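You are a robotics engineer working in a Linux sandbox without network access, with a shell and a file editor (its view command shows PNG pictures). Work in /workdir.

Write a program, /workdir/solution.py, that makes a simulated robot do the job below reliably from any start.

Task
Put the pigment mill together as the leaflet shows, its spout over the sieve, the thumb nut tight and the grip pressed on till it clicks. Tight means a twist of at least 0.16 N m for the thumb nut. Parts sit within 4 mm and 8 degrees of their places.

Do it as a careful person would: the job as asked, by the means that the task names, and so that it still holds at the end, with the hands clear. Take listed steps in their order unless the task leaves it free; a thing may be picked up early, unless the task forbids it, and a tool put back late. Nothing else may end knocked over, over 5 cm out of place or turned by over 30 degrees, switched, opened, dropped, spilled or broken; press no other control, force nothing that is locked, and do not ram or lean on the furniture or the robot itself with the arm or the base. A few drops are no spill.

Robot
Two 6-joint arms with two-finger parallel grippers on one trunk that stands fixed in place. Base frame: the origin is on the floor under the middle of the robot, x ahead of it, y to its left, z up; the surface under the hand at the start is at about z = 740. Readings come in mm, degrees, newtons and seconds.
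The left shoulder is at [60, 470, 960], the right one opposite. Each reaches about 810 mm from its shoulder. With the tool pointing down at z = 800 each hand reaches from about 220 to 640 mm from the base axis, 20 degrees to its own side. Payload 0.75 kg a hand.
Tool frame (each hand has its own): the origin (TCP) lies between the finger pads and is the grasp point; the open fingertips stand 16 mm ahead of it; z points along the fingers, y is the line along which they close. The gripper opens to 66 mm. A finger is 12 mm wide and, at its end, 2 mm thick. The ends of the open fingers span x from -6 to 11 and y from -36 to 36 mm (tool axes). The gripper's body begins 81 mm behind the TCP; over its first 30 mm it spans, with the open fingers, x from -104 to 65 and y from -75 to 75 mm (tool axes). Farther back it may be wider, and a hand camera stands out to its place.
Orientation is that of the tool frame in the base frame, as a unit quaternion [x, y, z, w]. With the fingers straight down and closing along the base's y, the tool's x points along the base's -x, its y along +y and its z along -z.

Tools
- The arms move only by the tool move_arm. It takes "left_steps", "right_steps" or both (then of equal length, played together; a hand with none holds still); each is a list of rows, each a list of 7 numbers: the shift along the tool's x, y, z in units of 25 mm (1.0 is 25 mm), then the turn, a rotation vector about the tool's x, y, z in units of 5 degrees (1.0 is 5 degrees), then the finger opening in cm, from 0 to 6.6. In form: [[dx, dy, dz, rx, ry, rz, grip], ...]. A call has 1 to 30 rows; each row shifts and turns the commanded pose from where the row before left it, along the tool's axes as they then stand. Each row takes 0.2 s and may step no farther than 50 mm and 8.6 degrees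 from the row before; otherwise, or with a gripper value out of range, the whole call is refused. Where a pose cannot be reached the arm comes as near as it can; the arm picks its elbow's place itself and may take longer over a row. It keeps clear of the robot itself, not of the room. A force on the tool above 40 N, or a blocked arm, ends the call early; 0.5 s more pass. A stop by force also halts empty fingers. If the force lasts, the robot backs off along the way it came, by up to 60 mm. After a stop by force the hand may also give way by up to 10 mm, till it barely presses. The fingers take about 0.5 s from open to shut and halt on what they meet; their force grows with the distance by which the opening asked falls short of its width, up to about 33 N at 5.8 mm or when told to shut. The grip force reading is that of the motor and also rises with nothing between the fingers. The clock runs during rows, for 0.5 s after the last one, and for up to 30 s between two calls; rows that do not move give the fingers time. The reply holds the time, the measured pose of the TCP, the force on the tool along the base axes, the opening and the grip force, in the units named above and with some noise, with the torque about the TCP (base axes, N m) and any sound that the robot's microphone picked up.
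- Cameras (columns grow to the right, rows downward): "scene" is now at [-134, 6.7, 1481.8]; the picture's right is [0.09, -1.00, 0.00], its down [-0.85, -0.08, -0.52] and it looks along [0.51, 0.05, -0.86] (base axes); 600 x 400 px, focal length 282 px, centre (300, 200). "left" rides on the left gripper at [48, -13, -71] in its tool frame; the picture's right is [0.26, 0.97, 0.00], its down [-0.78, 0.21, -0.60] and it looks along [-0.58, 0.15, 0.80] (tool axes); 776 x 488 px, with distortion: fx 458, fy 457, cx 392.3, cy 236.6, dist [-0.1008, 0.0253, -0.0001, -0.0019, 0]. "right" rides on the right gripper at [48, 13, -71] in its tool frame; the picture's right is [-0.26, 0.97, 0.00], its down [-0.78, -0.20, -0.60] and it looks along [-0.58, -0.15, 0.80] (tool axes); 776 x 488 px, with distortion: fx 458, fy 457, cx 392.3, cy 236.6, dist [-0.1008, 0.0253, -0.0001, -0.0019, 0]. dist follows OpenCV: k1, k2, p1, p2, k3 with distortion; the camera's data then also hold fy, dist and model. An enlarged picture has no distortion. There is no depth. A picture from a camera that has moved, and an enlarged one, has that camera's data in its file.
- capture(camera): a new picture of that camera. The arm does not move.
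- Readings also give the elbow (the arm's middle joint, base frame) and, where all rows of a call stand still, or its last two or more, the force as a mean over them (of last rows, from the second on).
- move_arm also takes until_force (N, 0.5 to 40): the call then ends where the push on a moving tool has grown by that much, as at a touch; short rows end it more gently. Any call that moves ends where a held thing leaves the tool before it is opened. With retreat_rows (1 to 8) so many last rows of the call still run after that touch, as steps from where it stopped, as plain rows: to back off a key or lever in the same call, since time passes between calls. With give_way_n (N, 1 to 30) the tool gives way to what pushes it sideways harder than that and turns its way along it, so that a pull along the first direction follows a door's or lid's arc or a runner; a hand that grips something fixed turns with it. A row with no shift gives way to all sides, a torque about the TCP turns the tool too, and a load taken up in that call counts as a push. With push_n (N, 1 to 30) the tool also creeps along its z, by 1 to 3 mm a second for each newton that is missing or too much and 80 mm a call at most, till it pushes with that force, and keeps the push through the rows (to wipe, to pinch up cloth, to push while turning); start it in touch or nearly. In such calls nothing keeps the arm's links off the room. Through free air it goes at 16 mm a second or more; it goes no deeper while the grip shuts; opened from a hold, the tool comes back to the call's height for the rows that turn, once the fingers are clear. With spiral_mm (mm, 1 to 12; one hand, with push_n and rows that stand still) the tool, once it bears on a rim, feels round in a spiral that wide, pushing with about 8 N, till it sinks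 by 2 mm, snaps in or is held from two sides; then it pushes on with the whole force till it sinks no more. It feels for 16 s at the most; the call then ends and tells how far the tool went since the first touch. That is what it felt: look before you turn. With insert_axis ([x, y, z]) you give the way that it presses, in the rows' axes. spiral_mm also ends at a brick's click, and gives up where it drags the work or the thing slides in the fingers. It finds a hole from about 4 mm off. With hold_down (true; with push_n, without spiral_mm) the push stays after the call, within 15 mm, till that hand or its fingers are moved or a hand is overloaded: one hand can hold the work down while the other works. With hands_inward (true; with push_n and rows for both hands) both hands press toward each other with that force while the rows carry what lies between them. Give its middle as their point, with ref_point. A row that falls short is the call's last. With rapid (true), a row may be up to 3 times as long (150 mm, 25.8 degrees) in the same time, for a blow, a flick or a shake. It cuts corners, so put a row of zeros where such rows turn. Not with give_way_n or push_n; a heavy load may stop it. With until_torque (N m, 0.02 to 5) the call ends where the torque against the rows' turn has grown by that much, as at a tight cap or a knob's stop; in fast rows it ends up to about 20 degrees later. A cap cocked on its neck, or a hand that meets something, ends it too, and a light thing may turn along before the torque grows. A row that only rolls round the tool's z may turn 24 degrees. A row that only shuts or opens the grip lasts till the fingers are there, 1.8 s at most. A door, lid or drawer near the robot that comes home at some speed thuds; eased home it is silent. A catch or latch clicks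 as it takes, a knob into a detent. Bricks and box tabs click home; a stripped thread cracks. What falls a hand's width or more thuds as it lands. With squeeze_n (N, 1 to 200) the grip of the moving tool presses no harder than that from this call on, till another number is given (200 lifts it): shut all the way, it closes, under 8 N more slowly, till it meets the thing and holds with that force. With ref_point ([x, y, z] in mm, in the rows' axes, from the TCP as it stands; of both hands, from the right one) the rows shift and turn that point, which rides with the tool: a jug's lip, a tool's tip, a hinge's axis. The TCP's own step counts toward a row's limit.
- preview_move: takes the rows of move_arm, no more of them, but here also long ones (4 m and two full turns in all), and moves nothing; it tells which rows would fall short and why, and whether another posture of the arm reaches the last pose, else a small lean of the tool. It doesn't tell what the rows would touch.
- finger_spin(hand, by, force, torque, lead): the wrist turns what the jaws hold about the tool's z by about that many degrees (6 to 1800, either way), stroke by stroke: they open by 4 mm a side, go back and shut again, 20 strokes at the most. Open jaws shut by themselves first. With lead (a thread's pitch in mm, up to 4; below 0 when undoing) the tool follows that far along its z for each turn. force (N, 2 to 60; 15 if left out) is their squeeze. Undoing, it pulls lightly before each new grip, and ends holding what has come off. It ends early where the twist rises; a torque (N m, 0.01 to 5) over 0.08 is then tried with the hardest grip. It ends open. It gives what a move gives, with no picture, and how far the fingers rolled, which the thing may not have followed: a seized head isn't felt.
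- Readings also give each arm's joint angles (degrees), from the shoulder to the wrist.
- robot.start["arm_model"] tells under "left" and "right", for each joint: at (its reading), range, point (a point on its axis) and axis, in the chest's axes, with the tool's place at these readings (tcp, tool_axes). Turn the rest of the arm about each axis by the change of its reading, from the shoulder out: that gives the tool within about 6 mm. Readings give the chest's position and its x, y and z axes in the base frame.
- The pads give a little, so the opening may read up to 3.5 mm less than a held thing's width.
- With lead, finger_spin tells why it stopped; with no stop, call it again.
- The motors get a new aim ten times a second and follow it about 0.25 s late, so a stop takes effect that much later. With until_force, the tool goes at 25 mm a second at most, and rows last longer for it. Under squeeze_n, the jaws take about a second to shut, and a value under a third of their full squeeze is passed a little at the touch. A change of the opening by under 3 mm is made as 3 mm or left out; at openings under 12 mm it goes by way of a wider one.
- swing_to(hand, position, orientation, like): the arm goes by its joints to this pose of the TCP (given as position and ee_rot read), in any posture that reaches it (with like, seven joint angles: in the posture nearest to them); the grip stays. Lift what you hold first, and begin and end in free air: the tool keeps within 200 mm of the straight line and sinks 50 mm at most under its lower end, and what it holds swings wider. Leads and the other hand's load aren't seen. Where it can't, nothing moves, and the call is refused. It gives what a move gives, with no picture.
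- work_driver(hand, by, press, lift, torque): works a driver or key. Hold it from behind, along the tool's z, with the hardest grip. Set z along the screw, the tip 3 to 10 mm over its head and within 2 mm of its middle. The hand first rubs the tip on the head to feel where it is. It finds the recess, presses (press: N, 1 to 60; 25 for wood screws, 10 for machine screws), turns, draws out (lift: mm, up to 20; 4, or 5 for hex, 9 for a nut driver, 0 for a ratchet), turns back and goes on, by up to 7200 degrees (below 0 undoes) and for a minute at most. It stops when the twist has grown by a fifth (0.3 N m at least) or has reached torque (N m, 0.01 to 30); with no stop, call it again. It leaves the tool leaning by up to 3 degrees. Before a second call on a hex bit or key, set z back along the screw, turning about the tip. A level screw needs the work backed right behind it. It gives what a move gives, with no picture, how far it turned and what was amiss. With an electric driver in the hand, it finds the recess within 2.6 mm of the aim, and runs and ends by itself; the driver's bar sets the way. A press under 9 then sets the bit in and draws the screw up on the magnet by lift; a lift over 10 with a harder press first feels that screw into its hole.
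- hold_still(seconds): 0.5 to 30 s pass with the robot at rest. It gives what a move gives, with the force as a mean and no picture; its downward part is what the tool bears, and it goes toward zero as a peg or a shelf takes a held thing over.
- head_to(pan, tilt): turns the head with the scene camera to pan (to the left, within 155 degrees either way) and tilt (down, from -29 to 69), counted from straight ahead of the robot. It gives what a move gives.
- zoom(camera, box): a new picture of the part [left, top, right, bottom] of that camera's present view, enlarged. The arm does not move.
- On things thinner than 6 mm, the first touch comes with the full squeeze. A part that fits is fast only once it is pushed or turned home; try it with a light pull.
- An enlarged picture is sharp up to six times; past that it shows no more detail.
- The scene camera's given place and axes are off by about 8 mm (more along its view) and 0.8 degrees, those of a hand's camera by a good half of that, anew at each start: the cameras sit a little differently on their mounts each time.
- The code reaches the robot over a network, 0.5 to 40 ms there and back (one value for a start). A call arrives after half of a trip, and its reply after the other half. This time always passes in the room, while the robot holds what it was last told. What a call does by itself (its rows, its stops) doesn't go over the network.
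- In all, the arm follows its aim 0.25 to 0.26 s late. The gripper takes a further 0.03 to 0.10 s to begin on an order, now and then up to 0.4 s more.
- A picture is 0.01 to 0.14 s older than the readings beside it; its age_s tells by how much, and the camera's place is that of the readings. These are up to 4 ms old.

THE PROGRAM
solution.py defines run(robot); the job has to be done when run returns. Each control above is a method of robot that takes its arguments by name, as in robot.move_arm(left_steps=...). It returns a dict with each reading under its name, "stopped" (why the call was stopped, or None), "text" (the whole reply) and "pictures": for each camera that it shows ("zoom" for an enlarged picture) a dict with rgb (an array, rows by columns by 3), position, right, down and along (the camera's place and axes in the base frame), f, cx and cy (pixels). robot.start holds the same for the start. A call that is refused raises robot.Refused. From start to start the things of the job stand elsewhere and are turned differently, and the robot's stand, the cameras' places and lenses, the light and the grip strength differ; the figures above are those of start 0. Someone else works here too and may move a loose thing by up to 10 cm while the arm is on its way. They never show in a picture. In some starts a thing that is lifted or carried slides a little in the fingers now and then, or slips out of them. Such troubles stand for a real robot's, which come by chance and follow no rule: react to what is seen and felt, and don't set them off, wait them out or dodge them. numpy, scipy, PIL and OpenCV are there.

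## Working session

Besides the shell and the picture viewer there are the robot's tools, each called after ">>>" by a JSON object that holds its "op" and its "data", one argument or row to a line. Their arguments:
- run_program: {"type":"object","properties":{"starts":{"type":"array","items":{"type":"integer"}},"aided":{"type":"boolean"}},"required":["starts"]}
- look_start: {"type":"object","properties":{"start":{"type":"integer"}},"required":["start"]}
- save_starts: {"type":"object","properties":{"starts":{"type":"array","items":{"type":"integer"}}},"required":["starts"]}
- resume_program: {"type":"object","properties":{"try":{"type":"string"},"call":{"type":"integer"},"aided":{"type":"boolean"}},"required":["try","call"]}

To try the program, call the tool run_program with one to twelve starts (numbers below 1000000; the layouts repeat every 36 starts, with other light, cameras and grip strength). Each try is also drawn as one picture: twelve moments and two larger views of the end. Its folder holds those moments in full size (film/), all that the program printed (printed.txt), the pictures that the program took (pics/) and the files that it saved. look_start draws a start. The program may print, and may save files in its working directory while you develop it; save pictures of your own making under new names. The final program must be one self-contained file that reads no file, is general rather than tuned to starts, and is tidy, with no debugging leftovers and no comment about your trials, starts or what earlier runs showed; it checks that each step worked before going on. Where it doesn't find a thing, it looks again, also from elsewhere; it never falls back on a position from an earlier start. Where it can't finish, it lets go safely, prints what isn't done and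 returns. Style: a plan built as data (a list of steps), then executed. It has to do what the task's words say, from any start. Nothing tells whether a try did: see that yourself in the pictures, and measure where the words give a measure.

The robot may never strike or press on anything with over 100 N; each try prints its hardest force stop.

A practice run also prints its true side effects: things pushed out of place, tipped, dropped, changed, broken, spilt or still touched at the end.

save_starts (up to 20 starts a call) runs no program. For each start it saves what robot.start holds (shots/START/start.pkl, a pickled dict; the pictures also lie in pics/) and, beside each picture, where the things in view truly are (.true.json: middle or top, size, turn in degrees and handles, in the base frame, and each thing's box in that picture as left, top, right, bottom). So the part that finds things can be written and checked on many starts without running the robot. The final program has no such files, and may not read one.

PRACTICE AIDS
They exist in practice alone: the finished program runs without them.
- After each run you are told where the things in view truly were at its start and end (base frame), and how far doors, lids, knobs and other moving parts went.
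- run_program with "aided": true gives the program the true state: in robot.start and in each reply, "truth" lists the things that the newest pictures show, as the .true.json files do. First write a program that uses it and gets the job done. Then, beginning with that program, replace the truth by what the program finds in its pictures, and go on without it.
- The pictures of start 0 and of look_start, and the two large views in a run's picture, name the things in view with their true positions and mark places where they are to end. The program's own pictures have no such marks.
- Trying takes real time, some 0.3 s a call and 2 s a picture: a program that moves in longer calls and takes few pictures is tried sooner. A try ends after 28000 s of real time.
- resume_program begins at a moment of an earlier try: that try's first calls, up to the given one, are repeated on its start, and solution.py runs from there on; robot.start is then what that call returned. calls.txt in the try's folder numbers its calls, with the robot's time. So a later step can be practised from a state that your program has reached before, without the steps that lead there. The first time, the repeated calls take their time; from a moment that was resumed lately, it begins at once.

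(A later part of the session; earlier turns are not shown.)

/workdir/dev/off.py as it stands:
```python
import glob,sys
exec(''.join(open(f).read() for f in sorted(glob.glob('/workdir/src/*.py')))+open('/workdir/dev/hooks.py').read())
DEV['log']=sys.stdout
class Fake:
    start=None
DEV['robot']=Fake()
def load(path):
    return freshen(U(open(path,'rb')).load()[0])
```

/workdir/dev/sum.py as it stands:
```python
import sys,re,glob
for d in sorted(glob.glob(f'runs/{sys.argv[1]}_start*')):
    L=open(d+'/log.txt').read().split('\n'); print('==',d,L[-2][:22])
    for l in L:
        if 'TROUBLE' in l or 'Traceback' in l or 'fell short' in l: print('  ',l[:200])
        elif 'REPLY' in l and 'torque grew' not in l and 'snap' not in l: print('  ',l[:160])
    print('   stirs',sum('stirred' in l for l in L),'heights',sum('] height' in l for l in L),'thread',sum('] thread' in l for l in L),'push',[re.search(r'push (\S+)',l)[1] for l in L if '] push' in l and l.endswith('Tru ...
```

>>> {"op": "run_program", "data": {
  "starts": [108,110,112,114,115,118,120,121,123,124],
  "aided": true
}}

```text
start 108: the program ran to its end; ended at 1042 s after 750 calls; force stops 0; side effects: none; picture: runs/031_start108/film.png
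truly, at the start (base frame, mm): china cup middle [609.0, -310.0, 764.0], turned -23.0 degrees; brass sieve middle [334.0, -283.0, 762.0], turned -4.0 degrees; copper pan middle [576.0, 361.0, 763.0], turned -155.0 degrees; grey bed stone middle [401.0, 375.0, 768.0], turned -9.0 degrees; red runner stone middle [392.0, 284.0, 769.0], turned -3.0 degrees; crank arm middle [539.0, -253.0, 780.0], turned -90.0 degrees; brass collar middle [399.0, 147.0, 759.0], turned 20.0 degrees; thumb nut middle [385.0, -376.0, 760.0], turned 138.0 degrees; wooden grip middle [285.0, -219.0, 761.0], turned 146.0 degrees; mill stand middle [474.0, 0.0, 835.0], turned -90.0 degrees; mill work board middle [444.0, 5.0, 751.0], turned -90.0 degrees
truly, at the end (base frame, mm): china cup middle [475.0, -47.0, 781.0], turned 68.0 degrees; brass sieve middle [476.0, -47.0, 801.0], turned 114.0 degrees; copper pan middle [475.0, 27.0, 833.0], turned -90.0 degrees; grey bed stone middle [474.0, 40.0, 843.0], turned 90.0 degrees; red runner stone middle [475.0, 40.0, 876.0], turned 89.0 degrees; crank arm middle [475.0, 57.0, 901.0], turned -90.0 degrees; brass collar middle [475.0, 40.0, 902.0], turned -78.0 degrees; thumb nut middle [475.0, 40.0, 917.0], turned 38.0 degrees; wooden grip middle [475.0, 118.0, 920.0], turned 64.0 degrees; blue work t-shirt middle [482.0, 552.0, 783.0], its own corners (two of the hem, then the upper outer ends) [[576.0, 560.0, 743.0], [472.0, 533.0, 742.0], [562.0, 682.0, 752.0], [551.0, 493.0, 741.0]], the middle of its top edge [372.0, 584.0, 744.0], 12% lying open
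Could not put the sieve on the cup: the sieve is not where it was.
The mill is put together.

start 110: the program ran to its end; ended at 1150 s after 735 calls; force stops 0; side effects: none; picture: runs/031_start110/film.png
truly, at the start (base frame, mm): china cup middle [380.0, -162.0, 769.0], turned -105.0 degrees; brass sieve middle [333.0, -89.0, 758.0], turned -87.0 degrees; copper pan middle [601.0, 373.0, 763.0], turned 158.0 degrees; grey bed stone middle [407.0, 337.0, 768.0], turned -175.0 degrees; red runner stone middle [468.0, 420.0, 765.0], turned 98.0 degrees; crank arm middle [589.0, -253.0, 780.0], turned -90.0 degrees; brass collar middle [413.0, 240.0, 759.0], turned -107.0 degrees; thumb nut middle [451.0, -269.0, 760.0], turned 36.0 degrees; wooden grip middle [444.0, -149.0, 765.0], turned 160.0 degrees; mill work board middle [494.0, 5.0, 751.0], turned -90.0 degrees; mill stand middle [524.0, 0.0, 835.0], turned -90.0 degrees
truly, at the end (base frame, mm): china cup middle [526.0, -46.0, 781.0], turned 0.0 degrees; brass sieve middle [526.0, -47.0, 801.0], turned 123.0 degrees; copper pan middle [525.0, 28.0, 833.0], turned -90.0 degrees; grey bed stone middle [525.0, 41.0, 843.0], turned 90.0 degrees; red runner stone middle [525.0, 41.0, 876.0], turned 1.0 degrees; crank arm middle [526.0, 57.0, 901.0], turned -89.0 degrees; brass collar middle [525.0, 41.0, 902.0], turned 163.0 degrees; thumb nut middle [525.0, 41.0, 917.0], turned -126.0 degrees; wooden grip middle [525.0, 119.0, 920.0], turned 165.0 degrees
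The mill is put together.

start 112: the program ran to its end; ended at 1025 s after 753 calls; force stops 0; side effects: none; picture: runs/031_start112/film.png
truly, at the start (base frame, mm): china cup middle [332.0, -371.0, 769.0], turned -118.0 degrees; brass sieve middle [466.0, -256.0, 762.0], turned -75.0 degrees; copper pan middle [600.0, 337.0, 763.0], turned -171.0 degrees; grey bed stone middle [545.0, 145.0, 768.0], turned -165.0 degrees; red runner stone middle [409.0, 143.0, 769.0], turned 0.0 degrees; crank arm middle [539.0, -253.0, 780.0], turned -90.0 degrees; brass collar middle [423.0, 239.0, 759.0], turned 1.0 degrees; thumb nut middle [465.0, -325.0, 760.0], turned -104.0 degrees; wooden grip middle [646.0, -309.0, 753.0], turned 148.0 degrees; mill stand middle [474.0, 0.0, 835.0], turned -90.0 degrees; mill work board middle [444.0, 5.0, 751.0], turned -90.0 degrees; mill leaflet middle [721.0, 27.0, 873.0], turned -86.0 degrees
truly, at the end (base frame, mm): china cup middle [476.0, -48.0, 781.0], turned 138.0 degrees; brass sieve middle [477.0, -48.0, 801.0], turned -30.0 degrees; copper pan middle [475.0, 27.0, 833.0], turned -90.0 degrees; grey bed stone middle [476.0, 40.0, 843.0], turned -90.0 degrees; red runner stone middle [476.0, 40.0, 876.0], turned 91.0 degrees; crank arm middle [476.0, 56.0, 901.0], turned -89.0 degrees; brass collar middle [474.0, 40.0, 902.0], turned -87.0 degrees; thumb nut middle [475.0, 40.0, 917.0], turned 168.0 degrees; wooden grip middle [475.0, 118.0, 920.0], turned -89.0 degrees; blue work t-shirt middle [482.0, 552.0, 784.0], its own corners (two of the hem, then the upper outer ends) [[576.0, 560.0, 743.0], [472.0, 533.0, 742.0], [563.0, 681.0, 752.0], [551.0, 493.0, 741.0]], the middle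 of its top edge [372.0, 584.0, 744.0], 12% lying open
The mill is put together.

start 114: the program ran to its end; ended at 1087 s after 783 calls; force stops 0; side effects: none; picture: runs/031_start114/film.png
truly, at the start (base frame, mm): china cup middle [368.0, -339.0, 769.0], turned -113.0 degrees; brass sieve middle [656.0, -280.0, 758.0], turned -112.0 degrees; copper pan middle [624.0, 375.0, 763.0], turned -102.0 degrees; grey bed stone middle [452.0, 467.0, 765.0], turned 73.0 degrees; red runner stone middle [455.0, 297.0, 769.0], turned 110.0 degrees; crank arm middle [589.0, -203.0, 780.0], turned -90.0 degrees; brass collar middle [594.0, 232.0, 759.0], turned 7.0 degrees; thumb nut middle [439.0, -217.0, 760.0], turned 134.0 degrees; wooden grip middle [379.0, -30.0, 765.0], turned 21.0 degrees; mill work board middle [494.0, 55.0, 751.0], turned -90.0 degrees; mill stand middle [524.0, 50.0, 835.0], turned -90.0 degrees
truly, at the end (base frame, mm): china cup middle [525.0, 3.0, 781.0], turned -7.0 degrees; brass sieve middle [526.0, 4.0, 801.0], turned -38.0 degrees; copper pan middle [525.0, 77.0, 833.0], turned -90.0 degrees; grey bed stone middle [524.0, 91.0, 843.0], turned 1.0 degrees; red runner stone middle [525.0, 91.0, 876.0], turned -179.0 degrees; crank arm middle [525.0, 107.0, 901.0], turned -88.0 degrees; brass collar middle [524.0, 90.0, 902.0], turned 6.0 degrees; thumb nut middle [524.0, 90.0, 917.0], turned -92.0 degrees; wooden grip middle [523.0, 168.0, 920.0], turned 45.0 degrees
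Could not put the pan on the post, its spout over the sieve: the left arm was stopped: stopped in row 6 (left hand): the held thing left the tool; the commanded pose is now the measured one.
Could not put the bed stone on the post: the left arm was stopped: stopped in row 7 (left hand): the held thing left the tool; the commanded pose is now the measured one.
Could not screw the thumb nut tight: the thumb nut is not where it was.
The mill is put together.

start 115: the program ran to its end; ended at 1072 s after 697 calls; force stops 0; side effects: none; picture: runs/031_start115/film.png
truly, at the start (base frame, mm): china cup middle [660.0, -229.0, 764.0], turned -75.0 degrees; brass sieve middle [381.0, 52.0, 762.0], turned -63.0 degrees; copper pan middle [593.0, 343.0, 763.0], turned 175.0 degrees; grey bed stone middle [568.0, 242.0, 768.0], turned -180.0 degrees; red runner stone middle [427.0, 207.0, 769.0], turned 149.0 degrees; crank arm middle [589.0, -203.0, 780.0], turned -90.0 degrees; brass collar middle [449.0, 292.0, 759.0], turned -100.0 degrees; thumb nut middle [417.0, -34.0, 760.0], turned 53.0 degrees; wooden grip middle [324.0, -133.0, 757.0], turned 132.0 degrees; mill work board middle [494.0, 55.0, 751.0], turned -90.0 degrees; mill stand middle [524.0, 50.0, 835.0], turned -90.0 degrees; blue work t-shirt middle [532.0, 602.0, 784.0], its own corners (two of the hem, then the upper outer ends) [[626.0, 610.0, 744.0], [522.0, 583.0, 742.0], [613.0, 731.0, 752.0], [601.0, 543.0, 741.0]], the middle of its top edge [422.0, 634.0, 744.0], 12% lying open
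truly, at the end (base frame, mm): china cup middle [526.0, 2.0, 781.0], turned 3.0 degrees; brass sieve middle [525.0, 2.0, 801.0], turned -18.0 degrees; copper pan middle [526.0, 77.0, 833.0], turned -89.0 degrees; grey bed stone middle [525.0, 90.0, 843.0], turned -90.0 degrees; red runner stone middle [525.0, 89.0, 876.0], turned 91.0 degrees; crank arm middle [525.0, 106.0, 901.0], turned -89.0 degrees; brass collar middle [525.0, 89.0, 902.0], turned 154.0 degrees; thumb nut middle [525.0, 90.0, 917.0], turned 157.0 degrees; wooden grip middle [524.0, 167.0, 920.0], turned -60.0 degrees
The mill is put together.

start 118: the program ran to its end; ended at 1012 s after 787 calls; force stops 0; side effects: none; picture: runs/031_start118/film.png
truly, at the start (base frame, mm): china cup middle [451.0, -261.0, 769.0], turned -98.0 degrees; brass sieve middle [284.0, -105.0, 758.0], turned 59.0 degrees; copper pan middle [569.0, 351.0, 763.0], turned -91.0 degrees; grey bed stone middle [344.0, 268.0, 768.0], turned -103.0 degrees; red runner stone middle [471.0, 231.0, 769.0], turned 124.0 degrees; crank arm middle [539.0, -253.0, 780.0], turned -90.0 degrees; brass collar middle [438.0, 415.0, 754.0], turned -38.0 degrees; thumb nut middle [284.0, -306.0, 753.0], turned -155.0 degrees; wooden grip middle [375.0, -36.0, 765.0], turned 19.0 degrees; mill stand middle [474.0, 0.0, 835.0], turned -90.0 degrees; mill work board middle [444.0, 5.0, 751.0], turned -90.0 degrees; blue work t-shirt middle [482.0, 553.0, 784.0], its own corners (two of the hem, then the upper outer ends) [[576.0, 561.0, 744.0], [471.0, 534.0, 742.0], [563.0, 681.0, 752.0], [551.0, 493.0, 741.0]], the middle of its top edge [372.0, 584.0, 744.0], 12% lying open; mill leaflet middle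 [720.0, -47.0, 873.0], turned -86.0 degrees
truly, at the end (base frame, mm): china cup middle [475.0, -49.0, 781.0], turned 100.0 degrees; brass sieve middle [475.0, -49.0, 801.0], turned -94.0 degrees; copper pan middle [475.0, 26.0, 833.0], turned -90.0 degrees; grey bed stone middle [475.0, 39.0, 843.0], turned 0.0 degrees; red runner stone middle [475.0, 38.0, 876.0], turned -179.0 degrees; crank arm middle [475.0, 54.0, 901.0], turned -89.0 degrees; brass collar middle [476.0, 39.0, 902.0], turned 150.0 degrees; thumb nut middle [475.0, 39.0, 917.0], turned -32.0 degrees; wooden grip middle [475.0, 116.0, 920.0], turned 172.0 degrees; blue work t-shirt middle [482.0, 553.0, 784.0], its own corners (two of the hem, then the upper outer ends) [[576.0, 561.0, 744.0], [471.0, 534.0, 742.0], [563.0, 681.0, 752.0], [551.0, 493.0, 741.0]], the middle of its top edge [372.0, 584.0, 744.0], 12% lying open
Could not put the cup into the ring: the cup is not where it was.
Could not put the cup into the ring: the right arm was stopped: stopped in row 8 (right hand): the held thing left the tool; the commanded pose is now the measured one.
The mill is put together.

start 120: the program ran to its end; ended at 1071 s after 821 calls; force stops 0; side effects: none; picture: runs/031_start120/film.png
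truly, at the start (base frame, mm): china cup middle [364.0, -381.0, 769.0], turned 28.0 degrees; brass sieve middle [328.0, -241.0, 762.0], turned 28.0 degrees; copper pan middle [569.0, 347.0, 763.0], turned -28.0 degrees; grey bed stone middle [394.0, 375.0, 768.0], turned -80.0 degrees; red runner stone middle [397.0, 242.0, 769.0], turned -108.0 degrees; crank arm middle [539.0, -253.0, 780.0], turned -90.0 degrees; brass collar middle [406.0, 148.0, 759.0], turned -26.0 degrees; thumb nut middle [278.0, -386.0, 755.0], turned 91.0 degrees; wooden grip middle [474.0, -214.0, 765.0], turned -132.0 degrees; mill stand middle [474.0, 0.0, 835.0], turned -90.0 degrees; mill work board middle [444.0, 5.0, 751.0], turned -90.0 degrees; mill leaflet middle [728.0, 38.0, 873.0], turned -92.0 degrees; blue work t-shirt middle [482.0, 552.0, 784.0], its own corners (two of the hem, then the upper outer ends) [[576.0, 560.0, 744.0], [472.0, 533.0, 742.0], [563.0, 681.0, 752.0], [551.0, 493.0, 741.0]], the middle of its top edge [372.0, 584.0, 744.0], 12% lying open
truly, at the end (base frame, mm): china cup middle [475.0, -46.0, 781.0], turned -125.0 degrees; brass sieve middle [476.0, -45.0, 801.0], turned -47.0 degrees; copper pan middle [475.0, 28.0, 833.0], turned -90.0 degrees; grey bed stone middle [475.0, 41.0, 843.0], turned -180.0 degrees; red runner stone middle [474.0, 42.0, 876.0], turned -1.0 degrees; crank arm middle [475.0, 58.0, 901.0], turned -91.0 degrees; brass collar middle [474.0, 41.0, 902.0], turned -111.0 degrees; thumb nut middle [474.0, 41.0, 917.0], turned 148.0 degrees; wooden grip middle [477.0, 119.0, 920.0], turned -130.0 degrees; blue work t-shirt middle [482.0, 552.0, 784.0], its own corners (two of the hem, then the upper outer ends) [[576.0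, 560.0, 744.0], [472.0, 533.0, 742.0], [563.0, 681.0, 752.0], [551.0, 493.0, 741.0]], the middle of its top edge [372.0, 584.0, 744.0], 12% lying open
Could not move parts that lie badly: the right arm was stopped: stopped in row 7 (right hand): the held thing left the tool; the commanded pose is now the measured one.
Could not put the runner stone on the bed stone: the left arm was stopped: stopped in row 6 (left hand): the held thing left the tool; the commanded pose is now the measured one.
The mill is put together.

start 121: the program ran to its end; ended at 1000 s after 739 calls; force stops 0; side effects: none; picture: runs/031_start121/film.png
truly, at the start (base frame, mm): china cup middle [318.0, -202.0, 769.0], turned -153.0 degrees; brass sieve middle [307.0, 10.0, 762.0], turned -121.0 degrees; copper pan middle [507.0, 254.0, 763.0], turned 105.0 degrees; grey bed stone middle [388.0, 370.0, 768.0], turned 5.0 degrees; red runner stone middle [357.0, 230.0, 769.0], turned 116.0 degrees; crank arm middle [539.0, -253.0, 780.0], turned -90.0 degrees; brass collar middle [344.0, 145.0, 759.0], turned -165.0 degrees; thumb nut middle [314.0, -86.0, 760.0], turned 107.0 degrees; wooden grip middle [442.0, -378.0, 765.0], turned -107.0 degrees; mill stand middle [474.0, 0.0, 835.0], turned -90.0 degrees; mill work board middle [444.0, 5.0, 751.0], turned -90.0 degrees; mill leaflet middle [736.0, -15.0, 873.0], turned -84.0 degrees
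truly, at the end (base frame, mm): china cup middle [475.0, -48.0, 781.0], turned -47.0 degrees; brass sieve middle [476.0, -47.0, 801.0], turned 149.0 degrees; copper pan middle [476.0, 26.0, 833.0], turned -89.0 degrees; grey bed stone middle [475.0, 39.0, 843.0], turned -91.0 degrees; red runner stone middle [476.0, 38.0, 876.0], turned -179.0 degrees; crank arm middle [476.0, 56.0, 901.0], turned -89.0 degrees; brass collar middle [476.0, 39.0, 902.0], turned 70.0 degrees; thumb nut middle [475.0, 39.0, 917.0], turned -77.0 degrees; wooden grip middle [475.0, 117.0, 920.0], turned 43.0 degrees; blue work t-shirt middle [482.0, 552.0, 784.0], its own corners (two of the hem, then the upper outer ends) [[576.0, 560.0, 744.0], [472.0, 533.0, 742.0], [563.0, 681.0, 752.0], [551.0, 493.0, 741.0]], the middle of its top edge [372.0, 584.0, 744.0], 12% lying open
The mill is put together.

start 123: the program ran to its end; ended at 986 s after 661 calls; force stops 0; side effects: none; picture: runs/031_start123/film.png
truly, at the start (base frame, mm): china cup middle [454.0, -272.0, 769.0], turned -76.0 degrees; brass sieve middle [442.0, -177.0, 762.0], turned 40.0 degrees; copper pan middle [565.0, 352.0, 763.0], turned 70.0 degrees; grey bed stone middle [371.0, 292.0, 768.0], turned -170.0 degrees; red runner stone middle [546.0, 186.0, 769.0], turned 177.0 degrees; crank arm middle [539.0, -253.0, 780.0], turned -90.0 degrees; brass collar middle [458.0, 190.0, 759.0], turned -15.0 degrees; thumb nut middle [342.0, 17.0, 760.0], turned -16.0 degrees; wooden grip middle [487.0, -384.0, 765.0], turned 82.0 degrees; mill stand middle [474.0, 0.0, 835.0], turned -90.0 degrees; mill work board middle [444.0, 5.0, 751.0], turned -90.0 degrees; mill leaflet middle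 [733.0, 8.0, 873.0], turned -84.0 degrees; blue work t-shirt middle [482.0, 552.0, 784.0], its own corners (two of the hem, then the upper outer ends) [[576.0, 560.0, 744.0], [472.0, 533.0, 742.0], [563.0, 681.0, 752.0], [551.0, 493.0, 741.0]], the middle of its top edge [372.0, 584.0, 744.0], 12% lying open
truly, at the end (base frame, mm): china cup middle [475.0, -49.0, 781.0], turned 14.0 degrees; brass sieve middle [475.0, -49.0, 801.0], turned 25.0 degrees; copper pan middle [476.0, 26.0, 833.0], turned -90.0 degrees; grey bed stone middle [476.0, 38.0, 843.0], turned -90.0 degrees; red runner stone middle [476.0, 38.0, 876.0], turned 180.0 degrees; crank arm middle [476.0, 55.0, 901.0], turned -90.0 degrees; brass collar middle [475.0, 38.0, 902.0], turned 59.0 degrees; thumb nut middle [475.0, 39.0, 917.0], turned 42.0 degrees; wooden grip middle [477.0, 117.0, 920.0], turned 40.0 degrees; blue work t-shirt middle [482.0, 552.0, 784.0], its own corners (two of the hem, then the upper outer ends) [[576.0, 560.0, 744.0], [472.0, 533.0, 742.0], [563.0, 681.0, 752.0], [551.0, 493.0, 741.0]], the middle of its top edge [372.0, 584.0, 744.0], 12% lying open
Could not put the runner stone on the bed stone: the left arm was stopped: stopped in row 6 (left hand): the held thing left the tool; the commanded pose is now the measured one.
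The mill is put together.

start 124: the program ran to its end; ended at 1081 s after 694 calls; force stops 0; side effects: none; picture: runs/031_start124/film.png
truly, at the start (base frame, mm): china cup middle [331.0, -330.0, 769.0], turned 43.0 degrees; brass sieve middle [301.0, -53.0, 762.0], turned -88.0 degrees; copper pan middle [519.0, 357.0, 763.0], turned -90.0 degrees; grey bed stone middle [388.0, 327.0, 768.0], turned 104.0 degrees; red runner stone middle [625.0, 322.0, 757.0], turned 146.0 degrees; crank arm middle [539.0, -203.0, 780.0], turned -90.0 degrees; brass collar middle [523.0, 194.0, 759.0], turned 127.0 degrees; thumb nut middle [566.0, 90.0, 760.0], turned 119.0 degrees; wooden grip middle [244.0, -105.0, 753.0], turned -33.0 degrees; mill stand middle [474.0, 50.0, 835.0], turned -90.0 degrees; mill work board middle [444.0, 55.0, 751.0], turned -90.0 degrees; mill leaflet middle [710.0, 38.0, 873.0], turned -89.0 degrees
truly, at the end (base frame, mm): china cup middle [475.0, 3.0, 781.0], turned -46.0 degrees; brass sieve middle [475.0, 4.0, 801.0], turned -146.0 degrees; copper pan middle [474.0, 77.0, 833.0], turned -89.0 degrees; grey bed stone middle [473.0, 90.0, 843.0], turned 180.0 degrees; red runner stone middle [474.0, 91.0, 876.0], turned 90.0 degrees; crank arm middle [474.0, 107.0, 901.0], turned -89.0 degrees; brass collar middle [474.0, 89.0, 902.0], turned 124.0 degrees; thumb nut middle [474.0, 90.0, 917.0], turned -42.0 degrees; wooden grip middle [473.0, 168.0, 920.0], turned -62.0 degrees
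The mill is put together.
```

```bash
cd /workdir && ls && wc -l src/*.py && cat dev/build.py && python3 dev/sum.py 031 | head -80
```

```text
data
dev
leaf.png
m.png
m2.png
m_scene.png
pics
runs
shots
solution.py
src
start0
   256 src/a_geometry.py
   239 src/b_vision.py
   253 src/c_shapes.py
   291 src/d_arm.py
   407 src/e_plan.py
   278 src/f_find.py
   689 src/g_job.py
  2413 total
import sys,glob
mode=sys.argv[1]
src=''.join(open(f).read() for f in sorted(glob.glob('/workdir/src/*.py')))
if mode=='final':
    src='\n'.join(l for l in src.split('\n') if not l.endswith('#DEV')).rstrip()+'\n'
else:
    src+=open('/workdir/dev/hooks.py').read()+open(f'/workdir/dev/{mode}.py').read()
compile(src,'solution.py','exec'); open('/workdir/solution.py','w').write(src)
== runs/031_start108 [750 1042s 1749] CHECK
   [179 228s 358] TROUBLE place (<<run_path>.Fitter object at 0x7f58ae7ba270>, 'sieve') the sieve is not where it was 
   stirs 2 heights 8 thread 1 push ['24'] routes [7.06, 0.67, 0.19, 0.18, 3.45, 2.76, 0.62, 1.85, 0.75, 1.54, 1.39]
== runs/031_start110 [735 1150s 1740] CHECK
   stirs 5 heights 10 thread 1 push ['16'] routes [0.75, 0.49, 7.64, 2.72, 2.69, 1.04, 6.36, 1.23, 2.43, 5.32, 1.25]
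== runs/031_start112 [753 1025s 1733] CHECK
   stirs 4 heights 8 thread 1 push ['15'] routes [8.22, 0.46, 0.25, 5.25, 2.6, 0.77, 2.15, 0.89, 1.41, 1.29]
== runs/031_start114 [783 1087s 1893] CHECK
   [199 243s 472] REPLY move_arm stopped in row 6 (left hand): the held thing left the tool; the commanded pose is now the measured one ['stopped in row 6 (left ha
   [200 244s 473] TROUBLE place (<<run_path>.Fitter object at 0x7f11997be270>, 'pan') the left arm was stopped: stopped in row 6 (left hand): the held thing left the tool; the commanded pose is now the m
   [284 351s 749] REPLY move_arm stopped in row 7 (left hand): the held thing left the tool; the commanded pose is now the measured one ['stopped in row 7 (left ha
   [285 352s 750] TROUBLE place (<<run_path>.Fitter object at 0x7f11997be270>, 'bed stone') the left arm was stopped: stopped in row 7 (left hand): the held thing left the tool; the commanded pose is now
   [526 664s 1234] TROUBLE screw_on (<<run_path>.Fitter object at 0x7f11997be270>, 'thumb nut') the thumb nut is not where it was 
   stirs 6 heights 8 thread 1 push ['24'] routes [1.04, 1.23, 2.9, 3.38, 2.29, 3.12, 0.72, 7.47, 1.35, 1.12, 5.11, 3.9, 4.09]
== runs/031_start115 [697 1072s 1698] CHECK
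   stirs 5 heights 8 thread 1 push ['20'] routes [6.69, 1.47, 1.05, 3.16, 2.51, 0.7, 5.98, 1.31, 0.73, 0.64, 2.47]
== runs/031_start118 [787 1012s 1556] CHECK
   [144 168s 286] TROUBLE place (<<run_path>.Fitter object at 0x7f44d33b6270>, 'cup') the cup is not where it was 
   [170 195s 321] REPLY move_arm stopped in row 8 (right hand): the held thing left the tool; the commanded pose is now the measured one ['stopped in row 8 (right 
   [171 196s 322] TROUBLE place (<<run_path>.Fitter object at 0x7f44d33b6270>, 'cup') the right arm was stopped: stopped in row 8 (right hand): the held thing left the tool; the commanded pose is now the
   stirs 0 heights 8 thread 1 push ['6'] routes [6.88, 0.42, 0.41, 0.44, 0.26, 3.06, 2.6, 0.63, 1.85, 0.3, 0.76, 2.67]
== runs/031_start120 [821 1071s 1669] CHECK
   [119 138s 261] REPLY move_arm stopped in row 7 (right hand): the held thing left the tool; the commanded pose is now the measured one ['stopped in row 7 (right 
   [120 139s 262] TROUBLE set_ready (<<run_path>.Fitter object at 0x7ff5e11be270>,) the right arm was stopped: stopped in row 7 (right hand): the held thing left the tool; the commanded pose is now the m
   [408 470s 721] REPLY move_arm stopped in row 6 (left hand): the held thing left the tool; the commanded pose is now the measured one ['stopped in row 6 (left ha
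   [409 470s 721] TROUBLE place (<<run_path>.Fitter object at 0x7ff5e11be270>, 'runner stone') the left arm was stopped: stopped in row 6 (left hand): the held thing left the tool; the commanded pose is 
   stirs 3 heights 8 thread 1 push ['6'] routes [6.02, 6.29, 0.46, 0.25, 2.62, 2.59, 0.62, 0.8, 2.02, 0.76, 1.24, 4.36]
== runs/031_start121 [739 1000s 1658] CHECK
   stirs 6 heights 8 thread 1 push ['9'] routes [5.36, 0.45, 0.24, 5.2, 2.62, 0.63, 1.93, 0.79, 0.6, 1.29]
== runs/031_start123 [661 986s 1557] CHECKP
   [301 438s 679] REPLY move_arm stopped in row 6 (left hand): the held thing left the tool; the commanded pose is now the measured one ['stopped in row 6 (left ha
   [302 439s 679] TROUBLE place (<<run_path>.Fitter object at 0x7f7a3b3b6270>, 'runner stone') the left arm was stopped: stopped in row 6 (left hand): the held thing left the tool; the commanded pose is 
   stirs 1 heights 8 thread 1 push ['6'] routes [5.42, 0.4, 0.21, 2.63, 2.69, 0.53, 0.71, 1.91, 0.69, 0.59, 1.48]
== runs/031_start124 [694 1081s 1809] CHECK
   stirs 2 heights 8 thread 1 push ['20'] routes [9.11, 8.93, 0.74, 0.62, 2.63, 2.59, 0.45, 4.68, 0.58, 0.71, 0.28, 1.28]
```

```bash
cd /workdir && python3 dev/end.py 031 | head -60; cat dev/end.py | head -60
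```

```text
031_start108 cup 1.4/0/0 siev 1.7/0/0 pan 0.6/0/0 bed  1.1/0/0 runn 0.1/-1/0 cran 0.6/0/0 coll 0.1/0/0 thum 0.6/0/0 grip 0.6/0/0
031_start110 cup 1.7/0/0 siev 1.1/0/0 pan 0.6/0/0 bed  0.4/0/0 runn 0.1/1/0 cran 1.1/1/0 coll 0.1/0/0 thum 0.6/0/0 grip 0.6/0/0
031_start112 cup 1.1/0/0 siev 2.1/0/0 pan 0.6/0/0 bed  1.1/0/0 runn 1.0/1/0 cran 1.1/1/0 coll 1.0/0/0 thum 0.6/0/0 grip 0.6/0/0
031_start114 cup 1.7/0/0 siev 3.1/0/0 pan 1.2/0/0 bed  1.1/1/0 runn 1.4/1/0 cran 1.2/2/0 coll 0.1/0/0 thum 0.6/0/0 grip 1.2/0/0
031_start115 cup 1.1/0/0 siev 0.5/0/0 pan 1.2/1/0 bed  0.4/0/0 runn 1.0/1/0 cran 0.4/1/0 coll 1.0/0/0 thum 0.6/0/0 grip 1.9/0/0
031_start118 cup 0.5/0/0 siev 0.5/0/0 pan 0.6/0/0 bed  0.4/0/0 runn 1.0/1/0 cran 1.4/1/0 coll 1.0/0/0 thum 0.6/0/0 grip 1.6/0/0
031_start120 cup 1.7/0/0 siev 3.1/0/0 pan 1.2/0/0 bed  1.1/0/0 runn 1.0/-1/0 cran 1.2/-1/0 coll 0.1/0/0 thum 0.6/0/0 grip 3.1/0/0
031_start121 cup 1.4/0/0 siev 2.5/0/0 pan 1.2/1/0 bed  0.4/-1/0 runn 1.4/1/0 cran 1.2/1/0 coll 1.0/0/0 thum 0.6/0/0 grip 0.6/0/0
031_start123 cup 0.5/0/0 siev 0.5/0/0 pan 1.2/0/0 bed  1.5/0/0 runn 1.4/0/0 cran 1.1/0/0 coll 1.0/0/0 thum 0.6/0/0 grip 2.1/0/0
031_start124 cup 1.7/0/0 siev 2.5/0/0 pan 0.6/1/0 bed  1.1/0/0 runn 1.0/0/0 cran 0.6/1/0 coll 1.0/0/0 thum 0.6/0/0 grip 1.2/0/0
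# end state of aided runs from the last checkpoint: python3 dev/end.py 027
exec(open('/workdir/dev/off.py').read())
for r in sorted(sum((glob.glob(f'runs/{a}*') for a in sys.argv[1:]),[])):
    if not os.path.exists(r+'/ck_14.pkl'): print(r[5:],'unfinished'); continue
    f,_,T=U(open(r+'/ck_14.pkl','rb')).load(); f=freshen(f)
    if 'mill stand' not in T: continue
    s=T['mill stand']; S=pose(s['centre'])@rz(s['yaw'])@shift(-40,0,-83); out=[]
    for n,p in f.parts.items():
        t=T[TRUE[n]]; c=p.shape.corners; d=apply(inv(S),t['centre'])-apply(p.seat,(c.min(0)+c.max(0))/2)
        out.append(f"{n[:4]} {norm(d):.1f}/{wrap(t['yaw']-s['yaw'],p.symmetry) if p.symmetry else 0:.0f}/{t['tilt']}")
    print(r[5:],*out)
```

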